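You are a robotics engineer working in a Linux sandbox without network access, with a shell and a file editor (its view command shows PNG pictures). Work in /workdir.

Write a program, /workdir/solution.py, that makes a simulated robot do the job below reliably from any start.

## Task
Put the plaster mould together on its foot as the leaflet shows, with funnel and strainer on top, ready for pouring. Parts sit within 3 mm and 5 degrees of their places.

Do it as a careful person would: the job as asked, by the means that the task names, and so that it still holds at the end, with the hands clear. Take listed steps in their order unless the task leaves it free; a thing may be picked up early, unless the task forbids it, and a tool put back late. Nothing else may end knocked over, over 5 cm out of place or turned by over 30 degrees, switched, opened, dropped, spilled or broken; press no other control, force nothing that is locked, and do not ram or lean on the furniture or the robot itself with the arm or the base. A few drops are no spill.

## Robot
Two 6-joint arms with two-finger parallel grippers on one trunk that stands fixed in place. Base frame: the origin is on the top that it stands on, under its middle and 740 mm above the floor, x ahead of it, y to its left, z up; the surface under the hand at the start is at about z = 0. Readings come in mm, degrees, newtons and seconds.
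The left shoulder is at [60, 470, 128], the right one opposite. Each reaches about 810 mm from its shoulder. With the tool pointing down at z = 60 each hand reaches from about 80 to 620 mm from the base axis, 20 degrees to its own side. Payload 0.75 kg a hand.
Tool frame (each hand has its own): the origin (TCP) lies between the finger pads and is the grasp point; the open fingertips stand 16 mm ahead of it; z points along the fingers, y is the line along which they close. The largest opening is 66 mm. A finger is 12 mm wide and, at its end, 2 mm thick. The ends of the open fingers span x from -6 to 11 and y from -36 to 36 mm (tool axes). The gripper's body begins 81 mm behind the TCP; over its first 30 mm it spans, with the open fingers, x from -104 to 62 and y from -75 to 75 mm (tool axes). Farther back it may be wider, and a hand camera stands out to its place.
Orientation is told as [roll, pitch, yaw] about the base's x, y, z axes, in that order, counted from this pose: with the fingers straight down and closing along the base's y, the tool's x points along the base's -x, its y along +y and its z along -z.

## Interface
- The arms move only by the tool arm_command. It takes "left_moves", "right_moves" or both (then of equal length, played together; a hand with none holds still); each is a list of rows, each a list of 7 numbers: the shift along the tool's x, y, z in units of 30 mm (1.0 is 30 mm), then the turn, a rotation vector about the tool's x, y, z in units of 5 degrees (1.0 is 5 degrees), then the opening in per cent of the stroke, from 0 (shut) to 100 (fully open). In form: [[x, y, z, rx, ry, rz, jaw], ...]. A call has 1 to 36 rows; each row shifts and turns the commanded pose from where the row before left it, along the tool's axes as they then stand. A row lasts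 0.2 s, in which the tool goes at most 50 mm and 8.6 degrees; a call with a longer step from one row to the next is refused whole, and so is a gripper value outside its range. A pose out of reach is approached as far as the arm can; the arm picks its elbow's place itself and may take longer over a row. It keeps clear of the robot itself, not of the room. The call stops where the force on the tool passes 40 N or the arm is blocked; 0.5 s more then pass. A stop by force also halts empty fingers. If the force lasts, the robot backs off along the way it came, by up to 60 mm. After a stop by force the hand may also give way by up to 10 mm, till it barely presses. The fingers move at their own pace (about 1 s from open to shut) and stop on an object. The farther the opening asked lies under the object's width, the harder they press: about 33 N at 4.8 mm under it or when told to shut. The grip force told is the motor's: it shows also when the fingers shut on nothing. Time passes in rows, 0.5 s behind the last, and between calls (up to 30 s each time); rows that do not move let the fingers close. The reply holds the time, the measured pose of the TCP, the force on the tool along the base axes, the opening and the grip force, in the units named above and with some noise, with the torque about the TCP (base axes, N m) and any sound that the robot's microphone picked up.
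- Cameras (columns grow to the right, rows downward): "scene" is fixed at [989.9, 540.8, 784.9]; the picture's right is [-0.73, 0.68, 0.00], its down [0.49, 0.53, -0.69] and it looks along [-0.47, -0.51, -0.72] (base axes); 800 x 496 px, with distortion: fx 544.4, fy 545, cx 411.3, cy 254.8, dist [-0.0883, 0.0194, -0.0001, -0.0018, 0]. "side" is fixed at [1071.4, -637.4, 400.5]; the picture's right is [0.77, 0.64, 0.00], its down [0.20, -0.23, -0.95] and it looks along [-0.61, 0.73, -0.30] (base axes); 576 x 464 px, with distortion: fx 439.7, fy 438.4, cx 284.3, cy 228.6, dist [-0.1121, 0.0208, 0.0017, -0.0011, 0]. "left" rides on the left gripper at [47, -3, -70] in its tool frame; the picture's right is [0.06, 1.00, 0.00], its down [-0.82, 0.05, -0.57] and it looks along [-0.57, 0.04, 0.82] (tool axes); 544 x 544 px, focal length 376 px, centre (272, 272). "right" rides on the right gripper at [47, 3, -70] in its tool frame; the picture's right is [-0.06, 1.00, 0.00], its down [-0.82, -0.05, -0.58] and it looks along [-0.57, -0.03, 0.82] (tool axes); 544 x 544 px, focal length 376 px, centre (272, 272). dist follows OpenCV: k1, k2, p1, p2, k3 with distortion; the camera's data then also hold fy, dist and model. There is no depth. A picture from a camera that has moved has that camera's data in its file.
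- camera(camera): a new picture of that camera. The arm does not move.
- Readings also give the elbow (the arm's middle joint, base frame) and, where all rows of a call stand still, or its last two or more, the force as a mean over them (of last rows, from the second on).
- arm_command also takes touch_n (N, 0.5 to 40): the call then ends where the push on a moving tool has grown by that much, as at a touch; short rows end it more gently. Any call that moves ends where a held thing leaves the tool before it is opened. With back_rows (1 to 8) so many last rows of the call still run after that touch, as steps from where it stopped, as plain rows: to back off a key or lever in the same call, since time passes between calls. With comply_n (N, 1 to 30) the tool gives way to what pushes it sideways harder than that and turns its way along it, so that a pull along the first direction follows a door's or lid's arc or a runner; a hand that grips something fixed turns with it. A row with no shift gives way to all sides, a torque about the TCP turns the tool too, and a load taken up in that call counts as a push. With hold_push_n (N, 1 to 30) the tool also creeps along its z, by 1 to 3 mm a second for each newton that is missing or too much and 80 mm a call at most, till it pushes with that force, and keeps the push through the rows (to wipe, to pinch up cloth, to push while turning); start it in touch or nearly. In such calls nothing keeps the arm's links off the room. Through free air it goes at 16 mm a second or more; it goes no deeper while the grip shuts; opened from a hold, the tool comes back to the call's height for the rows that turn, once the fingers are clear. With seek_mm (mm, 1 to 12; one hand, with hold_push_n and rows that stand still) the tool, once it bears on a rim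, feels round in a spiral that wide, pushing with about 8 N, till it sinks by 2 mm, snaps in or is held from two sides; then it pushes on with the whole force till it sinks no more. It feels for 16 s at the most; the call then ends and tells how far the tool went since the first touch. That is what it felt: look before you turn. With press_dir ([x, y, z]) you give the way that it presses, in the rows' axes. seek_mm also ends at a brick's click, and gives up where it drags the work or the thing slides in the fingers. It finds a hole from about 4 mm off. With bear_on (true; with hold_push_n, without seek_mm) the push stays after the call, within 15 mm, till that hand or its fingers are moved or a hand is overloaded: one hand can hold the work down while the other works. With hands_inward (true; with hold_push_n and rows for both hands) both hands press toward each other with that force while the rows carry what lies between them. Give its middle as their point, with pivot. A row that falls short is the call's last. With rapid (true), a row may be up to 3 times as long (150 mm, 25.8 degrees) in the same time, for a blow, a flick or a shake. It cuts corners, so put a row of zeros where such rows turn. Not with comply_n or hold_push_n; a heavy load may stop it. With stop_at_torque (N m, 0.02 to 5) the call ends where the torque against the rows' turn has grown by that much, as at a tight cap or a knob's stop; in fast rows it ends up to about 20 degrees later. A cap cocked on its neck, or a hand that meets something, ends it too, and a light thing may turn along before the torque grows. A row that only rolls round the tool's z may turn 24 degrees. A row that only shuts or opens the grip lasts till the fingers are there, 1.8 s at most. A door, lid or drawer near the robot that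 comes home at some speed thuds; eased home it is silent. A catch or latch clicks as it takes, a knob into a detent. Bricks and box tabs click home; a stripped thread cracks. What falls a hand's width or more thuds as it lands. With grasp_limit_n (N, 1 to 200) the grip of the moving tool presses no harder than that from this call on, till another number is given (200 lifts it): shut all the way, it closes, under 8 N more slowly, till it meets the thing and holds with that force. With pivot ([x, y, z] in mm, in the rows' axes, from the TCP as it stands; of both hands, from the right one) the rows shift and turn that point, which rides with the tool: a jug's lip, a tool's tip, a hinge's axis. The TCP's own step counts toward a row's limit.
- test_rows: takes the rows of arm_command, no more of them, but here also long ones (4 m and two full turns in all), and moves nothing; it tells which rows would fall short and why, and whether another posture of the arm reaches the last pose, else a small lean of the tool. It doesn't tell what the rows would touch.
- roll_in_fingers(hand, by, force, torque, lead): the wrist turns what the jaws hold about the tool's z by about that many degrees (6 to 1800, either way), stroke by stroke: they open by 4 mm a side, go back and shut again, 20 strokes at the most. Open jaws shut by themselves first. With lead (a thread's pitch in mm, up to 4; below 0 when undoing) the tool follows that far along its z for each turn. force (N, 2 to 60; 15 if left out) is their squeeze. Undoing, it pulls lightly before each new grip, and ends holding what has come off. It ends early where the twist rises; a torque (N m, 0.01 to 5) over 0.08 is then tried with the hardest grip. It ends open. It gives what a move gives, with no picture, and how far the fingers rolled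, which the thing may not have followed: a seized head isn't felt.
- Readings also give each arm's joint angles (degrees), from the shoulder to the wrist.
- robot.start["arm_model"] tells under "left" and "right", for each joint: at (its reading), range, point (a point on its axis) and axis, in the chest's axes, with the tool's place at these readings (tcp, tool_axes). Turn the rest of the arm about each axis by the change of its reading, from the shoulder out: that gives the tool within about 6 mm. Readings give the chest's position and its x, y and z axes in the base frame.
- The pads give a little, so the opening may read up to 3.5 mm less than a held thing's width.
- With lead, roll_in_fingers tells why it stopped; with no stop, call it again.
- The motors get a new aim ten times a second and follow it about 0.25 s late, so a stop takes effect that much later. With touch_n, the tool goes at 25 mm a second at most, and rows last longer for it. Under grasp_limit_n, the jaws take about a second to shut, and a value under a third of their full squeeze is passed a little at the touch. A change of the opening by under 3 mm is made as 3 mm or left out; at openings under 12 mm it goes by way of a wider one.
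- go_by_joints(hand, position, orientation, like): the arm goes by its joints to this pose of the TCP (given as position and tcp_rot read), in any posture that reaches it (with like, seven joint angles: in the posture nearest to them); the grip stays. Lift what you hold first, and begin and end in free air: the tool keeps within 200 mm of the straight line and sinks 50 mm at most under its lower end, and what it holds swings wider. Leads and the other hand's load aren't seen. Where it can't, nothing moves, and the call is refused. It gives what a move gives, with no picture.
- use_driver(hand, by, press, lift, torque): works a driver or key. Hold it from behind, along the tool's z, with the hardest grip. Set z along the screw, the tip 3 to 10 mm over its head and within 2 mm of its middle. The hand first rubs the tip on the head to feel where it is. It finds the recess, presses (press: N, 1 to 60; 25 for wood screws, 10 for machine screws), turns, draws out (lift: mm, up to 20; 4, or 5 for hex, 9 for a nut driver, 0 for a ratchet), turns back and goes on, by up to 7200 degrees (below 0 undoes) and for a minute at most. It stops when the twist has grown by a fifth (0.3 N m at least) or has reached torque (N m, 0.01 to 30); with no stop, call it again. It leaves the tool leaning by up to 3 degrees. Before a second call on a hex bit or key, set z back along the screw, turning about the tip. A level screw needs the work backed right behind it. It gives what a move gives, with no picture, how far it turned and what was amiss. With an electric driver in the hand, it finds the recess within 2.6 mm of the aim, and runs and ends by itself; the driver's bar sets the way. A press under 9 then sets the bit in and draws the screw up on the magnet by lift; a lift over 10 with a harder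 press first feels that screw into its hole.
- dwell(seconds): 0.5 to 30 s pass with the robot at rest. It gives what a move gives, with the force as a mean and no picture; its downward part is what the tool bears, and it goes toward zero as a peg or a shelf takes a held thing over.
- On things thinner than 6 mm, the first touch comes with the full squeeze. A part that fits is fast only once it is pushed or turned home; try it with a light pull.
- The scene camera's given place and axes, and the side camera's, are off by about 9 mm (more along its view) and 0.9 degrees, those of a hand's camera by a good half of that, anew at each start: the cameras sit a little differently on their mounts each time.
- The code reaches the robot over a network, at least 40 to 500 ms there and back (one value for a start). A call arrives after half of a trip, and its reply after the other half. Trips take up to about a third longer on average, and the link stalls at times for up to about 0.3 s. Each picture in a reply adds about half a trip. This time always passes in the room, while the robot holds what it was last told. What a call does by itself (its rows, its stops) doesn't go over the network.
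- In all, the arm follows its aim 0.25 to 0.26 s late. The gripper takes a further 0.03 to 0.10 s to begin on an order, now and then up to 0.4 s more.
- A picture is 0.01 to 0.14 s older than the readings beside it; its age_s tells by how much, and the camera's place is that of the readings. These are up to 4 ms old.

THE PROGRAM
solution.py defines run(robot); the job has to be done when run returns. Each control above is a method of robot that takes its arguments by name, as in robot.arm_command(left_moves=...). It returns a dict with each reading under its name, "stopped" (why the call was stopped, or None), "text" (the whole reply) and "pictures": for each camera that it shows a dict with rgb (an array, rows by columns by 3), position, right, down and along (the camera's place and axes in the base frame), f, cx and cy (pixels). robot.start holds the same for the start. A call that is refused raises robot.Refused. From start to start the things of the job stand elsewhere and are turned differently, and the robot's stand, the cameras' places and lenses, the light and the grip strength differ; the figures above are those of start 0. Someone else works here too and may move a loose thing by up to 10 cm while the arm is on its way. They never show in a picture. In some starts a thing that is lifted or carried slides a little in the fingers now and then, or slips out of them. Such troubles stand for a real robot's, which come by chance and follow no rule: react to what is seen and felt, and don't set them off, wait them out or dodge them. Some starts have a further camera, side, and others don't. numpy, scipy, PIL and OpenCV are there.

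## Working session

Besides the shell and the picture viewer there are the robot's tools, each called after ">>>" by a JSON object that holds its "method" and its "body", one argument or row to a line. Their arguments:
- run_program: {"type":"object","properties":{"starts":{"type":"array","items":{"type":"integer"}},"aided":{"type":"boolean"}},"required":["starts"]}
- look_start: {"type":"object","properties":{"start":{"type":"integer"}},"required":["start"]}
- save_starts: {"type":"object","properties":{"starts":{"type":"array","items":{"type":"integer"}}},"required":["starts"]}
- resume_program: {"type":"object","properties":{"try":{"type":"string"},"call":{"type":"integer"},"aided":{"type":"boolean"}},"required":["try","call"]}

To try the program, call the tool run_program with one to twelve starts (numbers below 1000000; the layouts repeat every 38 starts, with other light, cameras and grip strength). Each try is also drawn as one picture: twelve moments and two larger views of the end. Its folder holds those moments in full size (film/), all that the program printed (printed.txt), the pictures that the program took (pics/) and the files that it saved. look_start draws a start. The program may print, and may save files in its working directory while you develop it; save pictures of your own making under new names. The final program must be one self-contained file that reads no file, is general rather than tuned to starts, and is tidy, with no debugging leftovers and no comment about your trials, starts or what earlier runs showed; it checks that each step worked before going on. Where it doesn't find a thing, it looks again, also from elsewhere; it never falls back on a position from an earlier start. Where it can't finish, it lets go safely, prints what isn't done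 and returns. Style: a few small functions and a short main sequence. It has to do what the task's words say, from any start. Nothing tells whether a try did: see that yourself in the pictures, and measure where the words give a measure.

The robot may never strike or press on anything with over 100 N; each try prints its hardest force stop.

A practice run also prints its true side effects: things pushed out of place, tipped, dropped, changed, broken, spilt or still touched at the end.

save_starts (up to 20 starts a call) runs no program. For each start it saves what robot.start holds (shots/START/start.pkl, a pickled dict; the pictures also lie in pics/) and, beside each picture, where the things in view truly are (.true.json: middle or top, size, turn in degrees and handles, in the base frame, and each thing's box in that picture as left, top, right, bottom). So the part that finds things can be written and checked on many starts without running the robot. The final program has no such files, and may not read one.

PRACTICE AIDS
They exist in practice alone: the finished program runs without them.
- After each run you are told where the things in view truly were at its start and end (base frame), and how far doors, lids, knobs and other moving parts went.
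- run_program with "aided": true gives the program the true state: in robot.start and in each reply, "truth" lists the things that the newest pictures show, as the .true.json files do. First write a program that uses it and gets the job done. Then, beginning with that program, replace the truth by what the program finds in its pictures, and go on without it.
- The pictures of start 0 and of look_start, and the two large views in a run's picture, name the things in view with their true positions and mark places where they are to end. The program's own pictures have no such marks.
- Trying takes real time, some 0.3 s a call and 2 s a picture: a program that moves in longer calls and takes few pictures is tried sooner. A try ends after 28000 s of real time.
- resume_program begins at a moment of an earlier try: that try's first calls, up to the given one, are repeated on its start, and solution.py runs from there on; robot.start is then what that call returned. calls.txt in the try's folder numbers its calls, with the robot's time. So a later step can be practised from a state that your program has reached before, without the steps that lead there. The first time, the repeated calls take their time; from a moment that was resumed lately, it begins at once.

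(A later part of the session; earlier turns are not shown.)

View /workdir/v/m1.png

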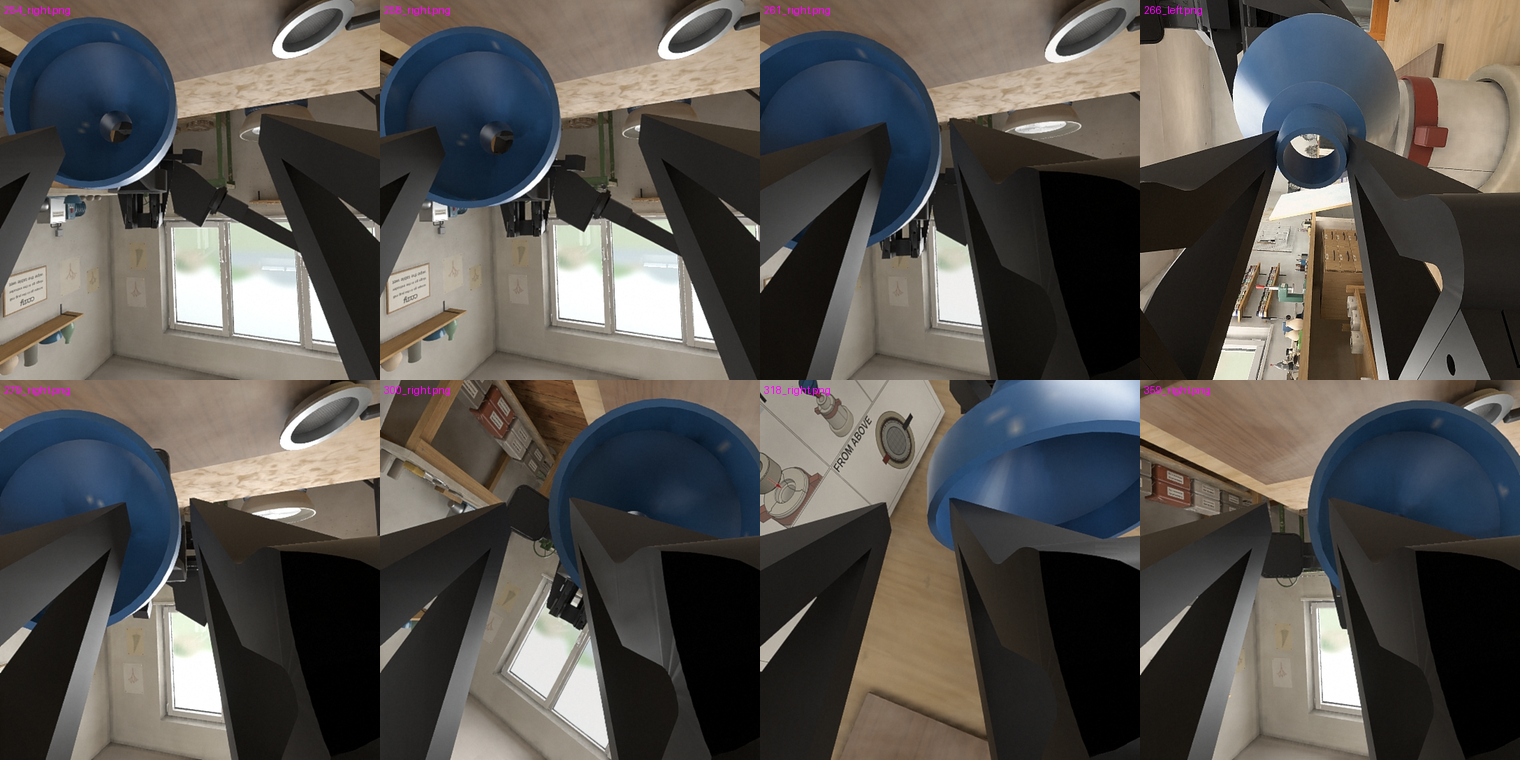

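```bash
cd /workdir && ls && wc -l solution.py src/*.py && ls runs | tail -15 && cat src/70_skills.py
```

```text
__pycache__
b.sh
dev
mk.sh
mont.py
pics
runs
shots
show.sh
solution.py
src
start0
sum.sh
truth.py
v
  1891 solution.py
    87 src/10_math.py
   142 src/20_shapes.py
   253 src/30_vision.py
   199 src/35_find.py
   175 src/40_arm.py
   201 src/50_room.py
   263 src/55_grips.py
   198 src/60_look.py
   162 src/70_skills.py
   211 src/90_main.py
  3782 total
053_start2
054_start2
055_start2
056_start500
056_start501
056_start502
056_start503
056_start504
056_start505
056_start506
056_start507
056_start508
056_start509
056_start510
056_start511
# ---------------------------------------------------------------- taking and placing

def holds(hand):
    return hand.width > max(0.6, hand.grip.width / 2 - 2)


def check_hold(hand):
    if not holds(hand):
        raise Trouble(f"the {hand.load.shape.name} is not in the fingers")


def close_in(bench, hand, thing, grip):
    """Brings the open fingers round a thing, under the hand's own camera."""
    hand.opening = FULL_OPENING
    travel(bench, hand, thing.pose @ grip.pose @ shift(z=-STAND_OFF))
    expected = thing.pivot
    for reach, stage in ((25, grip.lead_in), (8, grip.pose), (3, grip.pose), (3, grip.pose)):
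        seen = sight(bench, hand.view(), thing, reach) and thing.score > 0.56 - 0.04 * bench.setbacks
        if turned_over(bench, hand.last_view, thing):
            thing.pose = thing.pose @ END_FOR_END
            raise Trouble(f"the {thing.shape.name} lies the other way up")
        if not seen or norm(thing.pivot - expected) > 22 + 4 * bench.setbacks:
            bench.forget(thing)
            raise Trouble(f"the {thing.shape.name} is not where it was")
        if np.isinf(grip_costs(hand, thing.shape, [[thing.pose]], [grip], surroundings(bench, thing, hand), 6)):
            raise Trouble(f"the {thing.shape.name} does not lie as it seemed")
        if norm((thing.pose @ grip.pose - hand.pose)[:3, 3]) < 2:
            break
        hand.opening = grip.opening if stage is grip.pose else FULL_OPENING
        hand.settle(thing.pose @ stage)


def take(bench, hand, thing, grip):
    """Grips a thing and lifts it, or takes it over from the other hand."""
    close_in(bench, hand, thing, grip)
    grasp = inv(thing.pose) @ hand.pose @ inv(grip.pose) @ grip.held
    hand.set_opening(0)
    hand.load, hand.grip, hand.grasp = thing, grip, grasp
    check_hold(hand)
    if hand.other.load is thing:
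        let_go(hand.other)
    else:
        hand.slide(shift(z=LIFT if grip.held is grip.pose else 3 * LIFT) @ hand.pose)
    check_hold(hand)
    see_hold(bench, hand, hand.view(), *((5, 4) if grip.held is grip.pose else (15, 12)))


def let_go(hand):
    hand.set_opening(min(hand.width + 14, FULL_OPENING))
    hand.load = None
    hand.slide(hand.pose @ shift(z=-STAND_OFF), pace=8)


def set_down(bench, hand, path):
    """Stands the load on the table, lowering it till the arm no longer follows."""
    travel(bench, hand, path[0] @ hand.grasp)
    check_hold(hand)
    see_hold(bench, hand, hand.view(), 8)
    hand.settle(shift(z=11) @ path[-1] @ hand.grasp, 2)
    if hand.load.pose[2, 3] > path[-1][2, 3] + 21:
        bench.spots -= spots_near(bench, hand.load.pivot, 70)
        raise Trouble(f"something lies where the {hand.load.shape.name} is to stand")
    for height in range(3, -22, -4):
        tool = shift(z=height) @ path[-1] @ hand.grasp
        hand.slide(tool, pace=3, free=False)
        if hand.pose[2, 3] > tool[2, 3] + 5:
            break
    let_go(hand)


def drag(bench, thing, route):
    """Moves a wall that lies on its face, pressing on it with the wide open fingers astride its back."""
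    hand = route.hand
    close_in(bench, hand, thing, route.grip)
    bench.forget(thing)
    pressing = thing.pose @ shift(-19) @ route.grip.pose
    hand.slide(pressing, pace=4, free=False)
    move = step_between(route.path[0], route.path[-1], thing.pivot)
    hand.follow(hand.joints(np.array([nudged(pressing, share * move, thing.pivot) for share in eased(24)])), free=False)
    hand.slide(shift(z=STAND_OFF) @ hand.pose)


def miss(thing, goal):
    """How far a part is from the goal, in the goal's axes: mm at its middle, then degrees."""
    step = step_between(np.eye(4), inv(goal) @ thing.pose, thing.shape.middle)
    if not thing.shape.spin:
        step[3:] = np.degrees(np.cross(UP, (inv(goal) @ thing.pose)[:3, 2]))
    return step


def steer(bench, hand, goal, within):
    """Brings the load to a pose in free air, under the other hand's camera."""
    for attempt in range(7):
        if joint_margin(hand.joints(goal @ hand.grasp)) < -6:
            break
        hand.settle(goal @ hand.grasp)
        check_hold(hand)
        watch(bench, hand, 6)
        if norm(miss(hand.load, goal) * [1, 1, 0.3, 0.7, 0.7, 0.6]) < within + 0.15 * attempt:
            return
    raise Trouble(f"the {hand.load.shape.name} cannot be brought over its seat")


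def lower_in(bench, hand, seat, depth):
    """Lowers the load into its seat, which holds it once it is within depth of the bottom. Where it
    comes down off centre or is caught on the rim, it is raised a little and centred anew."""
    push, lead = 1.0, np.zeros(2)
    for attempt in range(6):
        hand.slide(seat @ shift(*lead, -push) @ hand.grasp, pace=3, free=False)
        check_hold(hand)
        watch(bench, hand, 6)
        off = miss(hand.load, seat)
        centred = norm(off[:2]) < 1.6 + 0.3 * attempt and norm(off[3:]) < 2.5 + 0.5 * attempt
        if centred and off[2] < (min(2.5, depth) if attempt < 3 else depth):
            return
        if centred and off[2] < max(depth, 5):
            push = min(push + min(off[2], 4), 9)
        else:
            push, lead = min(push + 1, 4), np.clip(lead - 0.5 * off[:2], -1.5, 1.5)
            steer(bench, hand, shift(z=off[2] + 4) @ seat, 1.4)
    raise Trouble(f"the {hand.load.shape.name} does not go into its seat")


def fit_in(bench, hand, path, step):
    """Brings the load along the path into its seat while the other hand watches, and lets go."""
    thing, seat = hand.load, path[-1]
    tools = [pose @ hand.grasp for pose in (path[-2], path[0], seat)] + [seat @ hand.grasp @ shift(z=-STAND_OFF)]
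    if norm(miss(thing, seat)[:2]) < 10 and norm(miss(thing, seat)[3:]) < 25:
        path = [thing.pose, *path[-2:]]
    else:
        travel(bench, hand, path[0] @ hand.grasp)
    hand.other.opening = FULL_OPENING
    travel(bench, hand.other, *viewpoints(bench, hand.other, Thing(thing.shape, path[-2]), tools))
    locate(bench, hand.other, 25)
    check_hold(hand)
    watch(bench, hand, 20)
    for pose in path[1:-1]:
        steer(bench, hand, pose, 1.4 if pose is path[-2] else 2.6)
    drop = drops(bench, [hand.grip], seat)[0]
    lower_in(bench, hand, shift(z=drop) @ seat, step.depth - drop)
    thing.step = step
    bench.built.append(thing)
    bench.checked = False
    let_go(hand)
    thing.pose = shift(z=seat[2, 3] - thing.pose[2, 3]) @ thing.pose


def back_off(bench, hand):
    """Frees a hand from where trouble left it. A load is lifted, or forgotten if it is gone."""
    hand.set_opening(hand.opening)
    if hand.load and not holds(hand):
        thing, hand.load = hand.load, None
        bench.forget(thing)
    if hand.load:
        if hand.pose[2, 3] < 240:
            hand.slide(shift(z=LIFT) @ hand.pose, free=False)
        see_hold(bench, hand, hand.view(), 10)
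    elif hand.opening < FULL_OPENING or clearance(hand, hand.posture[None], hand.width, bench.obstacles(hand))[0] < 12:
        let_go(hand)
        hand.opening = FULL_OPENING
```

```bash
cd /workdir && cat src/90_main.py && cat src/55_grips.py
```

```text
# ---------------------------------------------------------------- the job

# A step's part sits at a height and turn on the foot, sinks by depth into its seat, and comes in by one of the entries.
Step = namedtuple("Step", "shape azimuth height depth entries")
SIDEWAYS = [[(48, 34 * side, 28), (14, 3 * side, 20), (0.8, 0, 18)] for side in (-1, 0, 1)]
STEPS = [Step(WALL, 120, 20, 6, SIDEWAYS),
         Step(WALL, 240, 20, 6, SIDEWAYS),
         Step(WALL, 0, 20, 6, SIDEWAYS),
         Step(HOOP, 90, 86, 16, [[(0, 0, 52), (0, 0, 32)]]),
         Step(COLLAR, 0, 103.4, 3.5, [[(0, 0, 34), (0, 0, 14)]]),
         Step(FUNNEL, 0, 113.6, 12, [[(0, 0, 46), (0, 0, 28)]]),
         Step(STRAINER, 90, 167, 7, [[(0, 0, 38), (0, 0, 19)]])]
MOST_TROUBLES = 30
TROUBLES = Trouble, ValueError, IndexError    # the last two: a fit or plan had nothing to work on


def steps_left(bench):
    return [step for step in STEPS if all(thing.step is not step for thing in bench.built)]


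def places(bench, step):
    """The poses that the leaflet allows the part of a step."""
    return [bench.foot.pose @ shift(z=step.height) @ turn("z", step.azimuth + spin)
            for spin in range(0, 360, step.shape.spin or 15)]


def place_of(bench, thing):
    return min(places(bench, thing.step), key=lambda place: norm(place - thing.pose)) if thing.step else thing.pose


def paths_to(bench, step):
    """The ways into the seat of a step. A wall follows the walls already there, with a little room."""
    turns = [miss(thing, place_of(bench, thing))[5] for thing in bench.built if thing.shape is step.shape]
    room = 0.4 if step.shape is WALL and len(turns) < 2 else 0
    give = turn("z", np.clip(sum(turns) / max(len(turns), 1), -2, 2)) @ shift(room)
    return [[place @ give @ shift(*offset) for offset in [*entry, (0, 0, 0)]]
            for place in places(bench, step) for entry in step.entries]


def first_route(bench, step, paths):
    """The part to use for a step, and its route."""
    held = [hand.load for hand in bench.hands if hand.load]
    if not held:
        survey(bench, step)
    spare = held or spares(bench, step)
    for thing in sorted(spare, key=lambda thing: norm(thing.pivot - apply(paths[0][-1], step.shape.middle))):
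        route = plan(bench, thing, paths)
        if route.hand:
            return thing, route
    for thing in spare:
        bench.forget(thing)
    raise Trouble(f"no grip takes the {step.shape.name} to its place")


def put_aside(bench, thing):
    """Stands a part on the table, from a hand or from the mould."""
    paths = paths_to(bench, next(step for step in steps_left(bench) if step.shape is thing.shape))
    while (route := plan(bench, thing, paths, ("table", "aside"))).hand:
        if route.hand.load is thing:
            return set_down(bench, route.hand, route.path)
        take(bench, route.hand, thing, route.grip)
    raise Trouble(f"the {thing.shape.name} cannot be put aside")


def install(bench, step):
    """Takes a part, changes grips as often as its route asks, and puts it into its seat."""
    paths = paths_to(bench, step)
    for thing in sorted(bench.loose, key=lambda thing: -thing.pivot[2]):
        if thing.shape is not step.shape and on_mould(bench, thing):
            put_aside(bench, thing)
    thing, route = first_route(bench, step, paths)
    for _ in range(10):
        hand, handing_over = route.hand, False
        if not hand:
            break
        if route.kind == "drag":
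            drag(bench, thing, route)
            thing, route = first_route(bench, step, paths)
            continue
        if hand.load is not thing:
            take(bench, hand, thing, route.grip)
        elif route.kind == "table":
            set_down(bench, hand, route.path)
        elif route.kind == "air":
            travel(bench, hand, route.path[-1] @ hand.grasp)
            check_hold(hand)
            handing_over = True
        else:
            return fit_in(bench, hand, route.path, step)
        route = plan(bench, thing, paths, handing_over=handing_over)
    raise Trouble(f"no grip takes the {step.shape.name} to its place")


def astray(bench, thing):
    """Whether a built part is seen to be out of its place. One that lies on top is held to a closer measure."""
    off = miss(thing, place_of(bench, thing))
    on_top = thing is bench.built[-1] and thing.shape not in (WALL, HOOP)
    play = min(1.9 + 0.3 * bench.setbacks, 2.8) if on_top else 3
    if on_top and any(turned_over(bench, hand.last_view, thing) for hand in bench.hands):
        return True
    return thing.seen > 60 and (thing.score < 0.42 or norm(off[:2]) > play or abs(off[2]) > 2.2 or norm(off[3:]) > 4)


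def misplaced(bench):
    """The built parts that are out of their places, by the last view from each hand."""
    wrong = bench.built[1:]
    for _ in range(2):
        measure(bench, wrong)
        wrong = [thing for thing in bench.built[1:] if astray(bench, thing)]
    return wrong


def loosen(bench, wrong):
    """Counts the wrong parts as loose again, with all that is stacked on them. Walls stay as they
    are once the hoop holds them."""
    hooped = any(thing.shape is HOOP for thing in bench.built)
    lowest = min([thing.step.height for thing in wrong if thing.shape not in (WALL, HOOP)], default=np.inf)
    free = [thing for thing in bench.built[1:]
            if thing.step.height > lowest or thing in wrong and not (hooped and thing.shape is WALL)]
    for thing in free:
        bench.built.remove(thing)
        thing.step = None
        if not any(sight(bench, hand.last_view, thing, 20, 10) for hand in bench.hands):
            bench.forget(thing)
    return free


def inspect(bench):
    """Checks the mould, looking again from elsewhere in case of doubt. Gives the parts that are out
    of their places and cannot be got at."""
    wrong = []
    if not all(take_bearings(bench, hand, hand.view(), 8) for hand in bench.hands) or misplaced(bench):
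        for hand in bench.hands:
            hand.opening = FULL_OPENING
            travel(bench, hand, *viewpoints(bench, hand, bench.built[-1], [hand.other.pose]))
            locate(bench, hand, 25)
        wrong = misplaced(bench)
    bench.checked = True
    if loosen(bench, wrong):
        raise Trouble("not in place: " + ", ".join(thing.shape.name for thing in wrong))
    return wrong


def attempt(bench, action, *arguments):
    """Does something that the job can go on without."""
    try:
        action(bench, *arguments)
    except (*TROUBLES, bench.robot.Refused) as trouble:
        print("Trouble:", trouble)


def empty_hands(bench):
    for hand in bench.hands:
        if hand.load:
            put_aside(bench, hand.load)


def recover(bench, trouble):
    bench.setbacks += 1
    bench.searched |= isinstance(trouble, NotFound)
    for hand in bench.hands:
        attempt(bench, back_off, hand)
    if isinstance(trouble, MouldAstray):
        find_mould(bench)
    if bench.setbacks % 4 == 0:
        empty_hands(bench)


def assemble(bench):
    """Does the steps that are left. Gives the parts that are out of place and cannot be got at."""
    if not bench.built:
        find_foot(bench)
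    while True:
        if bench.checked:
            install(bench, steps_left(bench)[0])
        wrong, bench.setbacks, bench.searched = inspect(bench), 0, False
        if not steps_left(bench):
            return wrong


def persevere(bench):
    """Goes on with the assembly after each trouble, while there is hope. Gives what is not done."""
    last = None
    for _ in range(MOST_TROUBLES):
        try:
            if last:
                recover(bench, last)
            return [thing.shape.name for thing in assemble(bench)]
        except (*TROUBLES, bench.robot.Refused) as trouble:
            print("Trouble:", trouble)
            last = trouble
            if bench.searched and isinstance(trouble, NotFound):
                break
    return [step.shape.name for step in steps_left(bench)] or ["the last check"]


def withdraw(bench):
    """Puts down what is still held and takes both hands clear."""
    for hand in bench.hands:
        if hand.load:
            attempt(bench, back_off, hand)
    attempt(bench, empty_hands)
    for hand in 2 * bench.hands:
        attempt(bench, travel, hand, home(hand))


def run(robot):
    bench = Bench(robot)
    undone = persevere(bench)
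    withdraw(bench)
    print("Not done: " + ", ".join(undone) if undone else "The mould is ready for pouring.")
# ---------------------------------------------------------------- choosing grips and routes

# A grip's poses are the tool's in the part's frame: on closing, once it holds, and on the way in.
Grip = namedtuple("Grip", "pose held width opening lead_in cost seats")
Route = namedtuple("Route", "cost hand grip path kind")
NO_ROUTE, cost_of = Route(np.inf, None, None, None, None), attrgetter("cost")
STAND_OFF, LIFT, BOARD_ROOM = 45, 25, 55
DETOUR_COST, SECOND_DETOUR_COST, DEAD_END_COST = 1.5, 6, 20


def pinches(frames, leans, depth, width, cost=0.0, seats=True):
    """Grips that come along the z of each frame, close along its y and lean about that. The
    fingertips go depth beyond the frame's origin."""
    poses = [(frame @ turn("y", lean) @ turn("z", flip) @ shift(-3.6, 0, depth - 16), lean)
             for frame in frames for lean in leans for flip in (0, 180)]
    return [Grip(pose, pose, width, min(width + 16, FULL_OPENING), pose @ shift(z=-26), cost + (lean / 30) ** 2, seats)
            for pose, lean in poses]


def across(azimuth, radius, z):
    """A frame that looks down on a part and closes along its radius."""
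    return turn("z", azimuth) @ shift(radius, 0, z) @ turn("x", 180) @ turn("z", 90)


def astride(azimuth, radius, z):
    """A frame that looks down on a lug or handle and closes across it."""
    return turn("z", azimuth) @ shift(radius, 0, z) @ turn("y", 180)


def edge_grips(side, roll, depth):
    """Grips for a wall on its back: they come down steeply on one edge, and it rolls into line."""
    frame, cost = across(45 * side, 41.5, 37), roll / 20 + (6 - depth) / 3
    grips = pinches([frame @ turn("y", 90 * side)], range(-60, 61, 12), depth, 19, cost, seats=False)
    steeper = nudged(np.eye(4), np.array([0, 0, 0, 0, 0, roll * side]), frame[:3, 3])
    return [grip._replace(pose=steeper @ grip.pose, lead_in=steeper @ grip.lead_in, opening=40) for grip in grips]


def scoop_grips(end, width, cost):
    """Grips for a wall on its face: one fingertip slides along the table and under one of its ends,
    which tips up into line."""
    tip = shift(11.4, 0, 45) @ end @ shift(z=30.5)
    grips = pinches([tip @ turn("y", 31) @ across(0, FULL_OPENING / 2, 0)], [0], 0, width, cost, seats=False)
    held = pinches([tip @ across(0, width / 2 + 5.5, 0)], [0], 0, width)
    return [grip._replace(held=level.pose, lead_in=shift(*apply(end, (3, 0, 18))) @ grip.pose, opening=FULL_OPENING)
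            for grip, level in zip(grips, held)]


FLIP = turn("x", 180)
SCOOPS = scoop_grips(np.eye(4), 31, 5) + scoop_grips(FLIP, 33, 6)
DRAGS = [grip for roll in (-24, -12, 0, 12, 24) for z in (18, 36, 54) for grip in pinches(
    [turn("z", roll) @ shift(46, 0, z) @ turn("y", -90)], range(-45, 46, 15), 0, 50, abs(roll) / 20 + abs(z - 36) / 50)]
GRIPS = {
    WALL: [grip for a in range(-14, 15, 7) for lean in range(-42, 43, 6)
           for grip in pinches([across(a, 30.6, 83)], [lean], 11.5 - (lean / 27) ** 2, 33, (a / 20) ** 2)]
    + [grip for side in (-1, 1) for roll, depth in ((0, 6), (15, 6), (28, 6), (33, 1))
       for grip in edge_grips(side, roll, depth)] + SCOOPS,
    HOOP: pinches([astride(a, 63, 9) for a in (0, 180)], range(-9, 55, 9), 3, 13.5)
    + pinches([across(a, 49.2, 18) for a in (45, 90, 135, 225, 270, 315)], (-20, 0, 20), 9, 2.4, 2, seats=False),
    COLLAR: pinches([across(a, 0, 20) for a in range(0, 360, 15)], (0, 12, 24, 36, 48), 4, 58)
    + pinches([across(a, 0, 17) @ FLIP for a in range(0, 360, 15)], (0, 24, 48, 70, 90), 4, 58, seats=False),
    FUNNEL: pinches([across(a, 39, 60) for a in range(0, 360, 30)], range(-48, 49, 12), 6, 4)
    + pinches([across(a, 0, 9) @ FLIP for a in range(0, 360, 30)], (0, 20, 40, 60, 80), 4, 26.8, seats=False),
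    STRAINER: pinches([astride(0, 58, 18)], range(-36, 55, 9), 3, 11.8)
    + pinches([across(a, 37.7, 14) for a in range(60, 301, 60)], (-20, 0, 20), 7, 11, 2, seats=False)
    + pinches([astride(0, 82, 17) @ FLIP], range(-45, 46, 15), 2, 11.8, seats=False),
}


def grip_costs(hand, shape, paths, grips, obstacles, slack=0):
    """What it costs to bring a shape along each of the paths by each of the grips; inf where the
    hand cannot follow a path, or has no room at its end, open or shut. A hand that has made its
    grip is allowed more slack."""
    slack += 4 * bool(hand.load)
    grasps = np.array([grip.pose for grip in grips])
    openings, widths = np.array([(grip.opening, grip.width) for grip in grips]).T
    poses, *before = np.swapaxes(paths, 0, 1)[::-1, :, None]
    tools = poses @ grasps
    joints = hand.joints(np.array([tools, tools @ shift(z=-STAND_OFF), *(pose @ grasps for pose in before)]))
    margin = joint_margin(joints).min(0)
    floors = (poses[..., 2, :3] @ shape.hull.T).min(-1) + poses[..., 2, 3]
    tips = tools[..., 2, :] @ (3.6, 0, 16, 1) - 5 * abs(tools[..., 2, 0]) - (openings / 2 + 2) * abs(tools[..., 2, 1])
    costs = np.where((margin > -slack) & (tips > floors - 1 - slack / 2), np.maximum(0, 1 - margin / 12), np.inf)
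    rows, columns = np.nonzero(np.isfinite(costs))
    bare = copy.copy(hand)
    bare.load = None
    for first in range(0, len(rows), 100):
        row, column = rows[first:first + 100], columns[first:first + 100]
        gap = np.min([clearance(bare, joints[stage, row, column], jaws[column], obstacles)
                      for stage, jaws in ((0, openings), (0, widths), (1, openings))], 0)
        costs[row, column] += np.where(gap > 4 - slack, np.maximum(0, 1 - gap / 20), np.inf)
    return costs


def cheapest(hand, shape, paths, grips, costs, obstacles):
    """For each path, the cheapest of the grips with their costs that also serves for it, and that cost."""
    usable = np.flatnonzero(np.isfinite(costs))
    if not len(usable):
        return [None] * len(paths), np.full(len(paths), np.inf)
    held = [grips[k]._replace(pose=grips[k].held) for k in usable]
    totals = grip_costs(hand, shape, paths, held, obstacles) + costs[usable]
    return [grips[k] for k in usable[totals.argmin(1)]], totals.min(1)


def from_above(pose):
    return [shift(z=LIFT) @ pose, pose]


def stages(bench, thing, kind):
    """The poses in which a thing may change grips, the nearest to the mould first: level or upright
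    in the air, at rest on the bare table, or put aside in any way. A wall would topple on a board's edge."""
    shape = thing.shape
    if kind == "air":
        places = [(x, bench.middle + y, z) for x in (400, 470) for y in (-170, -90, 0, 90, 170) for z in (160, 230)]
        turns = [turn("z", yaw) @ turn("y", 90) @ turn("z", spin)
                 for yaw in (-110, -70, 70, 110) for spin in (0, 90, 180, 270)]
        turns += [turn("z", yaw) for yaw in range(0, 360, 30)]
    else:
        boards = np.reshape(list(bench.boards if shape is WALL else ()), (-1, 3))
        places = [spot for spot in sorted(bench.spots) if (norm(boards - spot, axis=1) > BOARD_ROOM).all()]
        rests = [thing.pose, np.eye(4), *shape.rests] if kind == "aside" else shape.rests[:1]
        turns = [turn("z", yaw) @ shape.grounded(rest) for rest in rests for yaw in range(0, 360, 15 * len(rests))]
    others, chosen = bench.obstacles(None, [thing])[:, :3], []
    room = norm(apply(turns[0], shape.hull)[:, :2], axis=1).max() + 16
    for place in sorted(places, key=lambda place: norm(place - bench.foot.pivot) + 0.3 * norm(place - thing.pivot)):
        gap = norm((others - place)[:, :2], axis=1)[others[:, 2] > place[2] - 70].min(initial=999)
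        if gap > room and all(norm(np.subtract(place, old)) > 35 for old in chosen):
            chosen.append(place)
    farther = chosen[20::4] if bench.setbacks else []
    return [shift(*place) @ pose for place in chosen[:20] + farther for pose in turns]


def onward(route, shape, finishes, obstacles):
    """What it costs to take a shape on from the end of a route. finishes tells, for each hand, what
    each grip costs from there."""
    if route.kind == "air":
        taker, giver = route.hand.other, arm_points(route.hand, route.path[-1] @ route.grip.held, route.grip.width)
        return cheapest(taker, shape, [route.path], GRIPS[shape], finishes[taker], np.vstack([obstacles, giver]))[1][0]
    return min(DEAD_END_COST, *(cheapest(hand, shape, [route.path], GRIPS[shape], costs, obstacles)[1][0]
                                for hand, costs in finishes.items()))


def detour(bench, thing, kind, starts, finishes):
    """The cheapest route to a change of grips. starts holds each hand's grips and what they cost so far."""
    paths, obstacles = [from_above(pose) for pose in stages(bench, thing, kind)], bench.obstacles(None, [thing])
    extra = DETOUR_COST + np.linspace(0, 0.7, len(paths)) + bench.whims(len(paths))
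    best, routes = NO_ROUTE, []
    for hand, grips, costs in starts if paths else ():
        chosen, totals = cheapest(hand, thing.shape, paths, grips, costs, obstacles)
        routes += [Route(cost, hand, grip, path, kind) for cost, grip, path in zip(totals + extra, chosen, paths)]
    for route in sorted(routes, key=cost_of):
        if route.cost + min(DEAD_END_COST, *(costs.min() for costs in finishes.values())) < best.cost:
            total = route.cost + onward(route, thing.shape, finishes, obstacles)
            best = min(best, route._replace(cost=total), key=cost_of)
    return best


def lying_costs(bench, lies, floor, obstacles):
    """What it costs to scoop up a wall that lies on its face at each x, y and yaw."""
    poses = np.array([[shift(x, y, floor) @ turn("z", yaw) @ WALL.rests[2]] for x, y, yaw in lies])
    return np.min([grip_costs(hand, WALL, poses, SCOOPS, obstacles) for hand in bench.hands], (0, 2))


def awkwardness(bench, thing, lies, obstacles):
    """How ill each x, y and yaw suits a wall on its face: at worst, how far it is from one that suits.
    Places toward the table's edge suit less."""
    spots = sorted(bench.spots, key=lambda spot: norm(thing.pivot - spot))[:80:2]
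    goals = np.array([(x, y, yaw) for x, y, _ in spots for yaw in range(0, 360, 15)])
    ways = goals - lies[:, None]
    onwards = norm(ways[..., :2], axis=2) / 50 + abs(wrap(ways[..., 2])) / 30 + lying_costs(bench, goals, 0, obstacles)
    costs = np.minimum(onwards.min(1).clip(0, 20) + 1.5, lying_costs(bench, lies, floor_under(thing), obstacles))
    return costs + np.maximum(0, abs(lies[:, :2] - bench.foot.pivot[:2]) - (100, 400)).sum(1) / 60


def harmless(path, obstacles):
    """Whether a lying wall comes no closer to the obstacles along a path than is safe or than it is."""
    gaps = [box_gap(apply(inv(pose), obstacles[:, :3])[:, 1:], (-44, 0), (44, 90)).min() for pose in path]
    return min(gaps) > min(gaps[0] - 1, 5)


def drags(bench, thing):
    """Each hand's route that drags a wall on its face toward where it can be scooped up."""
    obstacles, yaw = surroundings(bench, thing, bench.hands[0]), bearing(-thing.pose[:3, 2])
    moves = np.array([(*apply(turn("z", yaw + way + bend * length / 2), (length, 0, 0)), 0, 0, bend * length)
                      for way in range(0, 360, 30) for length in (40, 70) for bend in (-1, -0.5, 0, 0.5, 1)])
    paths = np.array([[nudged(thing.pose, share * move, thing.pivot) for share in np.linspace(0, 1, 7)]
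                      for move in moves])
    safe = [harmless(path, obstacles) for path in paths]
    lies = [(*thing.pivot[:2], yaw) + share * move[[0, 1, 5]] for move in moves[safe] for share in (0.6, 0.8, 0.95)]
    effort = awkwardness(bench, thing, np.array(lies), obstacles).reshape(-1, 3).sum(1) + bench.whims(sum(safe))
    paths = paths[safe]
    for hand in bench.hands:
        rolls = hand.joints(paths[:, [0, -1], None] @ np.array([grip.pose for grip in DRAGS]))[..., 5]
        before = grip_costs(hand, WALL, [from_above(thing.pose)], DRAGS, obstacles) + [grip.cost for grip in DRAGS]
        during = np.maximum(*(grip_costs(hand, WALL, part, DRAGS, obstacles) for part in (paths[:, :4], paths)))
        costs = np.where(abs(rolls[:, 1] - rolls[:, 0]) < 180, before + during + effort[:, None], np.inf)
        path, grip = np.unravel_index(costs.argmin(), costs.shape)
        yield Route(costs.min(), hand, DRAGS[grip], paths[path], "drag")


def floor_under(thing):
    return apply(thing.pose, thing.shape.hull)[:, 2].min()


def on_mould(bench, thing):
    return thing in bench.loose and norm((thing.pivot - bench.foot.pivot)[:2]) < 50


def surroundings(bench, thing, hand):
    """What to keep clear of in gripping a thing, its neighbours in more detail. A wall that lies on
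    the table is gripped so low that the boards count too."""
    skip = [thing, *bench.built] if on_mould(bench, thing) else [thing]
    groups = [bench.obstacles(hand if hand.other.load else None, skip)]
    groups += [roomy(apply(other.pose, other.shape.dense), 0) for other in bench.things
               if other not in skip and norm(other.pivot - thing.pivot) < 140]
    floor = floor_under(thing)
    if thing.shape is WALL and tilt_of(thing.pose) > 45 and floor < BOARD_TOP / 2:
        groups += [(x, y, floor + BOARD_TOP, 0) for x, y, _ in bench.boards if norm(thing.pivot[:2] - (x, y)) < 220]
    return np.vstack(groups)


def drops(bench, grips, seat):
    """For each grip, how far over the seat a part has to be let go for the fingers to stay clear of
    the mould; inf if that is too far."""
    skin = np.vstack([apply(inv(seat) @ place_of(bench, thing), thing.shape.skin) for thing in bench.built[-2:]])

    def clear(grip, drop):
        return not Gripper(grip.width, 0).contains(apply(inv(shift(z=drop - 1) @ grip.held), skin)).any()

    return np.array([next((drop for drop in (0, 1.5, 3) if grip.seats and clear(grip, drop)), np.inf)
                     for grip in grips])


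def plan(bench, thing, paths, kinds=("seat", "table", "air"), handing_over=False):
    """The cheapest route for a thing: by one of the paths into its seat, or to a change of grips."""
    shape, grips, beside = thing.shape, GRIPS[thing.shape], bench.obstacles(None, [thing, *bench.built])
    own = np.array([grip.cost for grip in grips]) + bench.whims(len(grips))
    holders, routes = [hand for hand in bench.hands if hand.load is thing], [NO_ROUTE]
    misfit = drops(bench, grips, paths[0][-1]) / 2
    if holders and not handing_over:
        starts = [(hand, [hand.grip._replace(held=hand.grasp)], np.zeros(1)) for hand in holders]
        misfit_now = drops(bench, [holders[0].grip], paths[0][-1]) / 2
    else:
        misfit_now, lift = misfit, [from_above(thing.pose)]
        starts = [(hand, grips, own + grip_costs(hand, shape, lift, grips, surroundings(bench, thing, hand))[0])
                  for hand in bench.hands if not hand.load]
    for kind in kinds:
        if kind == "seat":
            for hand, choice, costs in starts:
                chosen, totals = cheapest(hand, shape, paths, choice, costs + misfit_now, beside)
                routes.append(Route(totals.min(), hand, chosen[totals.argmin()], paths[totals.argmin()], kind))
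        else:
            most = SECOND_DETOUR_COST if kind == "air" else np.inf
            finishes = {hand: own + misfit + grip_costs(hand, shape, paths, grips, beside).min(0, initial=most)
                        for hand in bench.hands}
            routes.append(detour(bench, thing, kind, starts, finishes))
        best = min(routes, key=cost_of)
        if best.cost < (3 + bench.setbacks / 2 if kind == "seat" and not holders else DEAD_END_COST):
            break
    if not best.hand and not holders and shape is WALL and thing.pose[2, 0] > 0.75 and bench.spots:
        routes += drags(bench, thing)
    return min(routes, key=cost_of)
```

```bash
cd /workdir && ls runs/056_start508 | head -20; cat runs/056_start508/printed.txt | head -50; sed -n 245,300p runs/056_start508/calls.txt | cut -c1-220; cat src/60_look.py
```

```text
calls.txt
film
film.png
pics
printed.txt
solution.py
Trouble: the funnel is not in the fingers
Trouble: the funnel is not in the fingers
Trouble: the funnel is not in the fingers
Trouble: the funnel is not in the fingers
Trouble: the funnel is not in the fingers
Trouble: the funnel is not in the fingers
Trouble: the funnel is not in the fingers
Trouble: the funnel is not in the fingers
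Trouble: the funnel is not in the fingers
Trouble: the funnel is not in the fingers
Trouble: the funnel is not in the fingers
Trouble: the funnel is not in the fingers
Trouble: the funnel is not in the fingers
Trouble: the funnel is not in the fingers
Trouble: the funnel is not in the fingers
Trouble: the funnel is not in the fingers
Trouble: the funnel is not in the fingers
Trouble: the funnel is not in the fingers
Trouble: the funnel is not in the fingers
Trouble: the funnel is not in the fingers
Trouble: the funnel is not in the fingers
Trouble: the funnel is not in the fingers
Trouble: no clear way for the left arm
Trouble: no clear way for the left arm
The mould is ready for pouring.
245 618.1 s arm_command
246 623.4 s arm_command
247 630.4 s arm_command
248 630.5 s camera
249 632.2 s arm_command
250 632.4 s camera
251 634.4 s arm_command
252 634.6 s camera
253 636.2 s arm_command
254 637.5 s arm_command
255 638.9 s arm_command
256 639.1 s camera
257 641.7 s arm_command
258 643.8 s arm_command
259 645.5 s arm_command
260 645.7 s camera
261 648.2 s arm_command
262 650.6 s arm_command
263 652.9 s arm_command
264 660.9 s arm_command
265 668.8 s arm_command
266 671.2 s arm_command
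267 679.5 s arm_command
268 686.1 s arm_command
269 686.3 s camera
270 688.1 s arm_command
271 688.3 s camera
272 690.4 s arm_command
273 690.6 s camera
274 693.3 s arm_command
275 695.5 s arm_command
276 697.2 s arm_command
277 697.5 s camera
278 699.9 s arm_command
279 702.2 s arm_command
280 704.5 s arm_command
281 713.7 s arm_command
282 718.8 s arm_command
283 719.0 s camera
284 720.8 s arm_command
285 722.6 s arm_command
286 724.1 s arm_command
287 725.7 s arm_command
288 728.0 s arm_command
289 730.4 s arm_command
290 746.1 s arm_command
291 752.6 s arm_command
292 754.0 s arm_command
293 754.3 s camera
294 756.1 s arm_command
295 756.4 s camera
296 758.4 s arm_command
297 758.6 s camera
298 761.4 s arm_command
299 763.1 s arm_command
300 763.3 s camera
# ---------------------------------------------------------------- looking

PARTS = {FOOT: 1, WALL: 3, HOOP: 1, COLLAR: 1, FUNNEL: 1, STRAINER: 1}
END_FOR_END = shift(z=37.7) @ FLIP    # turns the collar over and leaves its thick part in place


class MouldAstray(Trouble):
    """The mould does not show where it should."""


class NotFound(Trouble):
    """A search of the whole table was in vain."""


def lacking(things):
    return [shape for shape, count in PARTS.items() if sum(thing.shape is shape for thing in things) < count]


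def standing(thing):
    """Where a thing that stands on either end is bound to be: level, on the table or a board."""
    axis = thing.pose[:3, 2] * np.sign(thing.pose[2, 2])
    level = nudged(thing.pose, np.r_[0, 0, 0, np.degrees(np.cross(axis, UP))], thing.pivot)
    return shift(z=(0 if thing.shape is FOOT else 7) - apply(level, thing.shape.hull)[:, 2].min()) @ level


def level_by(hand, view, found):
    """Learns the hand's error from those of the things found that stand upright."""
    level = [thing for thing in found if thing.shape not in (HOOP, STRAINER) and abs(thing.pose[2, 2]) > 0.99]
    if level:
        for thing in found:
            height = 1 if thing.shape is FOOT else 4
            thing.doubt = doubt(30, 30, height, 0.3, 0.3, 8) if thing in level else loose(thing.shape, 30)
        priors = [view.pose] + [standing(thing) if thing in level else thing.pose for thing in found]
        view.doubt_left = adjust([view], found, (3, 3, 2, 2), [view, *found], priors)
        hand.learn(view)


def survey_view(bench, hand):
    """Finds anew all loose parts that the hand has in plain view."""
    view = hand.view()
    placed = bench.built and view.shows(view.project(bench.foot.pivot), 60) and take_bearings(bench, hand, view, 45)
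    mark_colours(view)
    if placed:
        bench.votes = 0.9 * bench.votes + leaflet_votes(view)
    mark_work_area(view, bench.leaflet)
    known = [thing for thing in bench.things if thing not in bench.loose]
    elusive = lacking(bench.things) if bench.setbacks > 1 else []
    guesses = [guess for shape in lacking(known) for guess in resting_things(shape, leaning=shape in elusive)]
    found = find_parts(view, guesses, known)
    if not placed:
        level_by(hand, view, found)
    bench.things = known + [old for old in bench.loose if not in_plain_view(view, old)
                            and all(norm(old.pivot - new.pivot) > 30 for new in found)]
    for thing in sorted(found, key=lambda thing: thing.score):
        if thing.shape not in lacking(bench.things):
            alike = [old for old in bench.loose if old.shape is thing.shape]
            bench.things.remove(min(alike, key=lambda old: norm(old.pivot - thing.pivot) + 1000 * (old in found)))
        bench.things.append(thing)
    bench.spots |= bare_spots(view)
    bench.boards = board_spots(view, bench.boards)


def look_down(bench, hand, x, y):
    hand.opening = FULL_OPENING
    travel(bench, hand, *(overhead(hand, x + dx, y + dy) for dx, dy in ((0, 0), (-40, 0), (0, 50), (0, -50))))
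    survey_view(bench, hand)


def find_foot(bench):
    """Finds the foot, by which both hands take their bearings from then on."""
    for x, y in [(x, y) for x in (400, 330, 480) for y in (-20, 60, -120, 160)]:
        hand = bench.hands[y < 0]
        look_down(bench, hand, x, y)
        bench.things = [thing for thing in bench.things if thing.shape is FOOT]
        if bench.things:
            bench.built = list(bench.things)
            bench.foot.pose, bench.middle = shift(*bench.foot.pose[:2, 3]), bench.foot.pose[1, 3]
            locate(bench, hand, 12)
            look_down(bench, hand.other, 400, bench.middle + 0.1 * hand.other.shoulder[1])
            return
    raise NotFound("the foot is not to be found")


def find_mould(bench):
    """Looks for the mould from above, in case it has been moved."""
    hand = min(bench.hands, key=lambda hand: (bool(hand.load), norm(hand.shoulder - bench.foot.pivot)))
    x, y = bench.foot.pivot[:2]
    travel(bench, hand.other, home(hand.other))
    travel(bench, hand, *(overhead(hand, x - 70, y + share * hand.shoulder[1]) for share in (0.05, 0.15, 0.3)))
    view = hand.view()
    view.doubt = doubt(60, 60, 4, 0.3, 0.3, 0.3)
    if track(view, bench.built, view, 115, bench.things) < 0.4:
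        raise MouldAstray("the mould is not to be found")
    for thing in bench.built:
        thing.pose = shift(*(view.expected - view.pose)[:2, 3]) @ thing.pose


def survey(bench, step):
    """Looks down from place after place while parts are missing: first near a lost one and at what
    may be it. Only for the part of the step does it search the whole table, and once that has been
    in vain, also for one that has fallen onto something."""
    stations, hints = [(400, bench.middle + y) for y in (290, -290, 420, -420, 150, -150)], []
    if bench.lost is not None:
        stations[:0] = bench.lost[:2] + [(-50, 0), (30, 0), (-110, 0), (-30, 110), (-30, -110)]
    stations += [(x, y) for x in (330, 480) for y in (-500, -360, -220, -80, 80, 220, 360, 500)]
    for count, (x, y) in enumerate(stations):
        if not lacking(bench.things) or spares(bench, step) and count >= 4 + len(hints):
            bench.lost = None
            return
        hand = bench.hands[int(y < 0)]
        look_down(bench, hand, x, y)
        view, seat = hand.last_view, places(bench, step)[0][:3, 3]
        if bench.searched and not spares(bench, step):
            bench.things += (find_leaning(view, step.shape, bench.leaflet, bench.things)
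                             or find_perched(view, step.shape, seat, bench.things))[:1]
        for hint in unexplained(view, bench.things) if bench.lost is not None and lacking(bench.things) else ():
            bench.spots -= spots_near(bench, hint, 100)
            if len(hints) < 4 and all(norm(hint - old) > 40 for old in hints):
                hints.append(hint)
                stations.insert(count + 1, hint[:2] - (60, 0))
    raise NotFound(f"no {step.shape.name} is to be found")


def spots_near(bench, place, distance):
    return {spot for spot in bench.spots if norm((place - spot)[:2]) < distance}


def spares(bench, step):
    return [thing for thing in bench.loose if thing.shape is step.shape]


def sight(bench, view, thing, reach, lean=None):
    """Finds a thing anew in a view, up to reach mm from where it is thought to be."""
    before = thing.pose
    thing.doubt = loose(thing.shape, reach) if lean is None else doubt(reach, reach, reach, lean, lean, lean)
    if track(view, [thing], thing, reach, bench.things) < 0.45:
        thing.pose = before
        return False
    return True


def turned_over(bench, view, thing):
    """Whether a view shows the collar the other way up than was thought. Its two ends look much alike."""
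    if thing.shape is not COLLAR:
        return False
    others = [other for other in bench.things if other is not thing]
    twins = [Thing(COLLAR, pose, loose(COLLAR, 6)) for pose in (thing.pose, thing.pose @ END_FOR_END)]
    as_thought, other_way = (track(view, [twin], twin, 6, others) for twin in twins)
    return other_way > max(as_thought + 0.11, 0.62) and twins[1].seen > 100


def take_bearings(bench, hand, view, reach):
    """Places a view by the mould in it, and learns the hand's error from that. Tells whether it did."""
    if track(view, bench.built, view, reach, bench.things) < 0.35:
        view.pose = view.expected
        return False
    hand.learn(view)
    return True


def locate(bench, hand, reach):
    """A view from the hand, placed by the mould in it."""
    view = hand.view()
    if not take_bearings(bench, hand, view, reach):
        raise MouldAstray("the mould is not where it was")
    return view


def see_hold(bench, hand, view, reach, lean=4):
    """Corrects how the load sits in the hand by a view of it. Tells whether it was seen."""
    seen = sight(bench, view, hand.load, reach, lean) or sight(bench, view, hand.load, 30, 10)
    hand.grasp = inv(hand.load.pose) @ hand.pose
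    return seen


def measure(bench, unsettled):
    """Fits the mould's parts to the last view from each hand. All but the unsettled ones are known
    to lie level in their seats."""
    views = [hand.last_view for hand in bench.hands]
    parts = [thing for thing in bench.built[1:] if thing not in unsettled] + unsettled
    for thing in parts:
        thing.doubt = doubt(2, 2, 2, 2, 2, 2) if thing in unsettled else doubt(1.3, 1.3, 0.3, 0.2, 0.2, 1.5)
    priors = [view.pose for view in views] + [place_of(bench, thing) for thing in parts]
    adjust(views, [bench.foot, *parts], (9, 7, 5, 4, 3, 2, 2), views + parts, priors, others=bench.things)


def watch(bench, hand, reach):
    """Lets the other hand see where the hand's load truly is. The strainer has much play in its
    seat, so both hands look at that."""
    if not see_hold(bench, hand, locate(bench, hand.other, 3), reach, 3):
        raise Trouble(f"the {hand.load.shape.name} is not seen in the hand")
    if hand.load.shape is STRAINER:
        view = hand.view()
        if track(view, [*bench.built, hand.load], view, 8) > 0.35:
            measure(bench, [hand.load])
            hand.grasp = inv(hand.load.pose) @ hand.pose
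```

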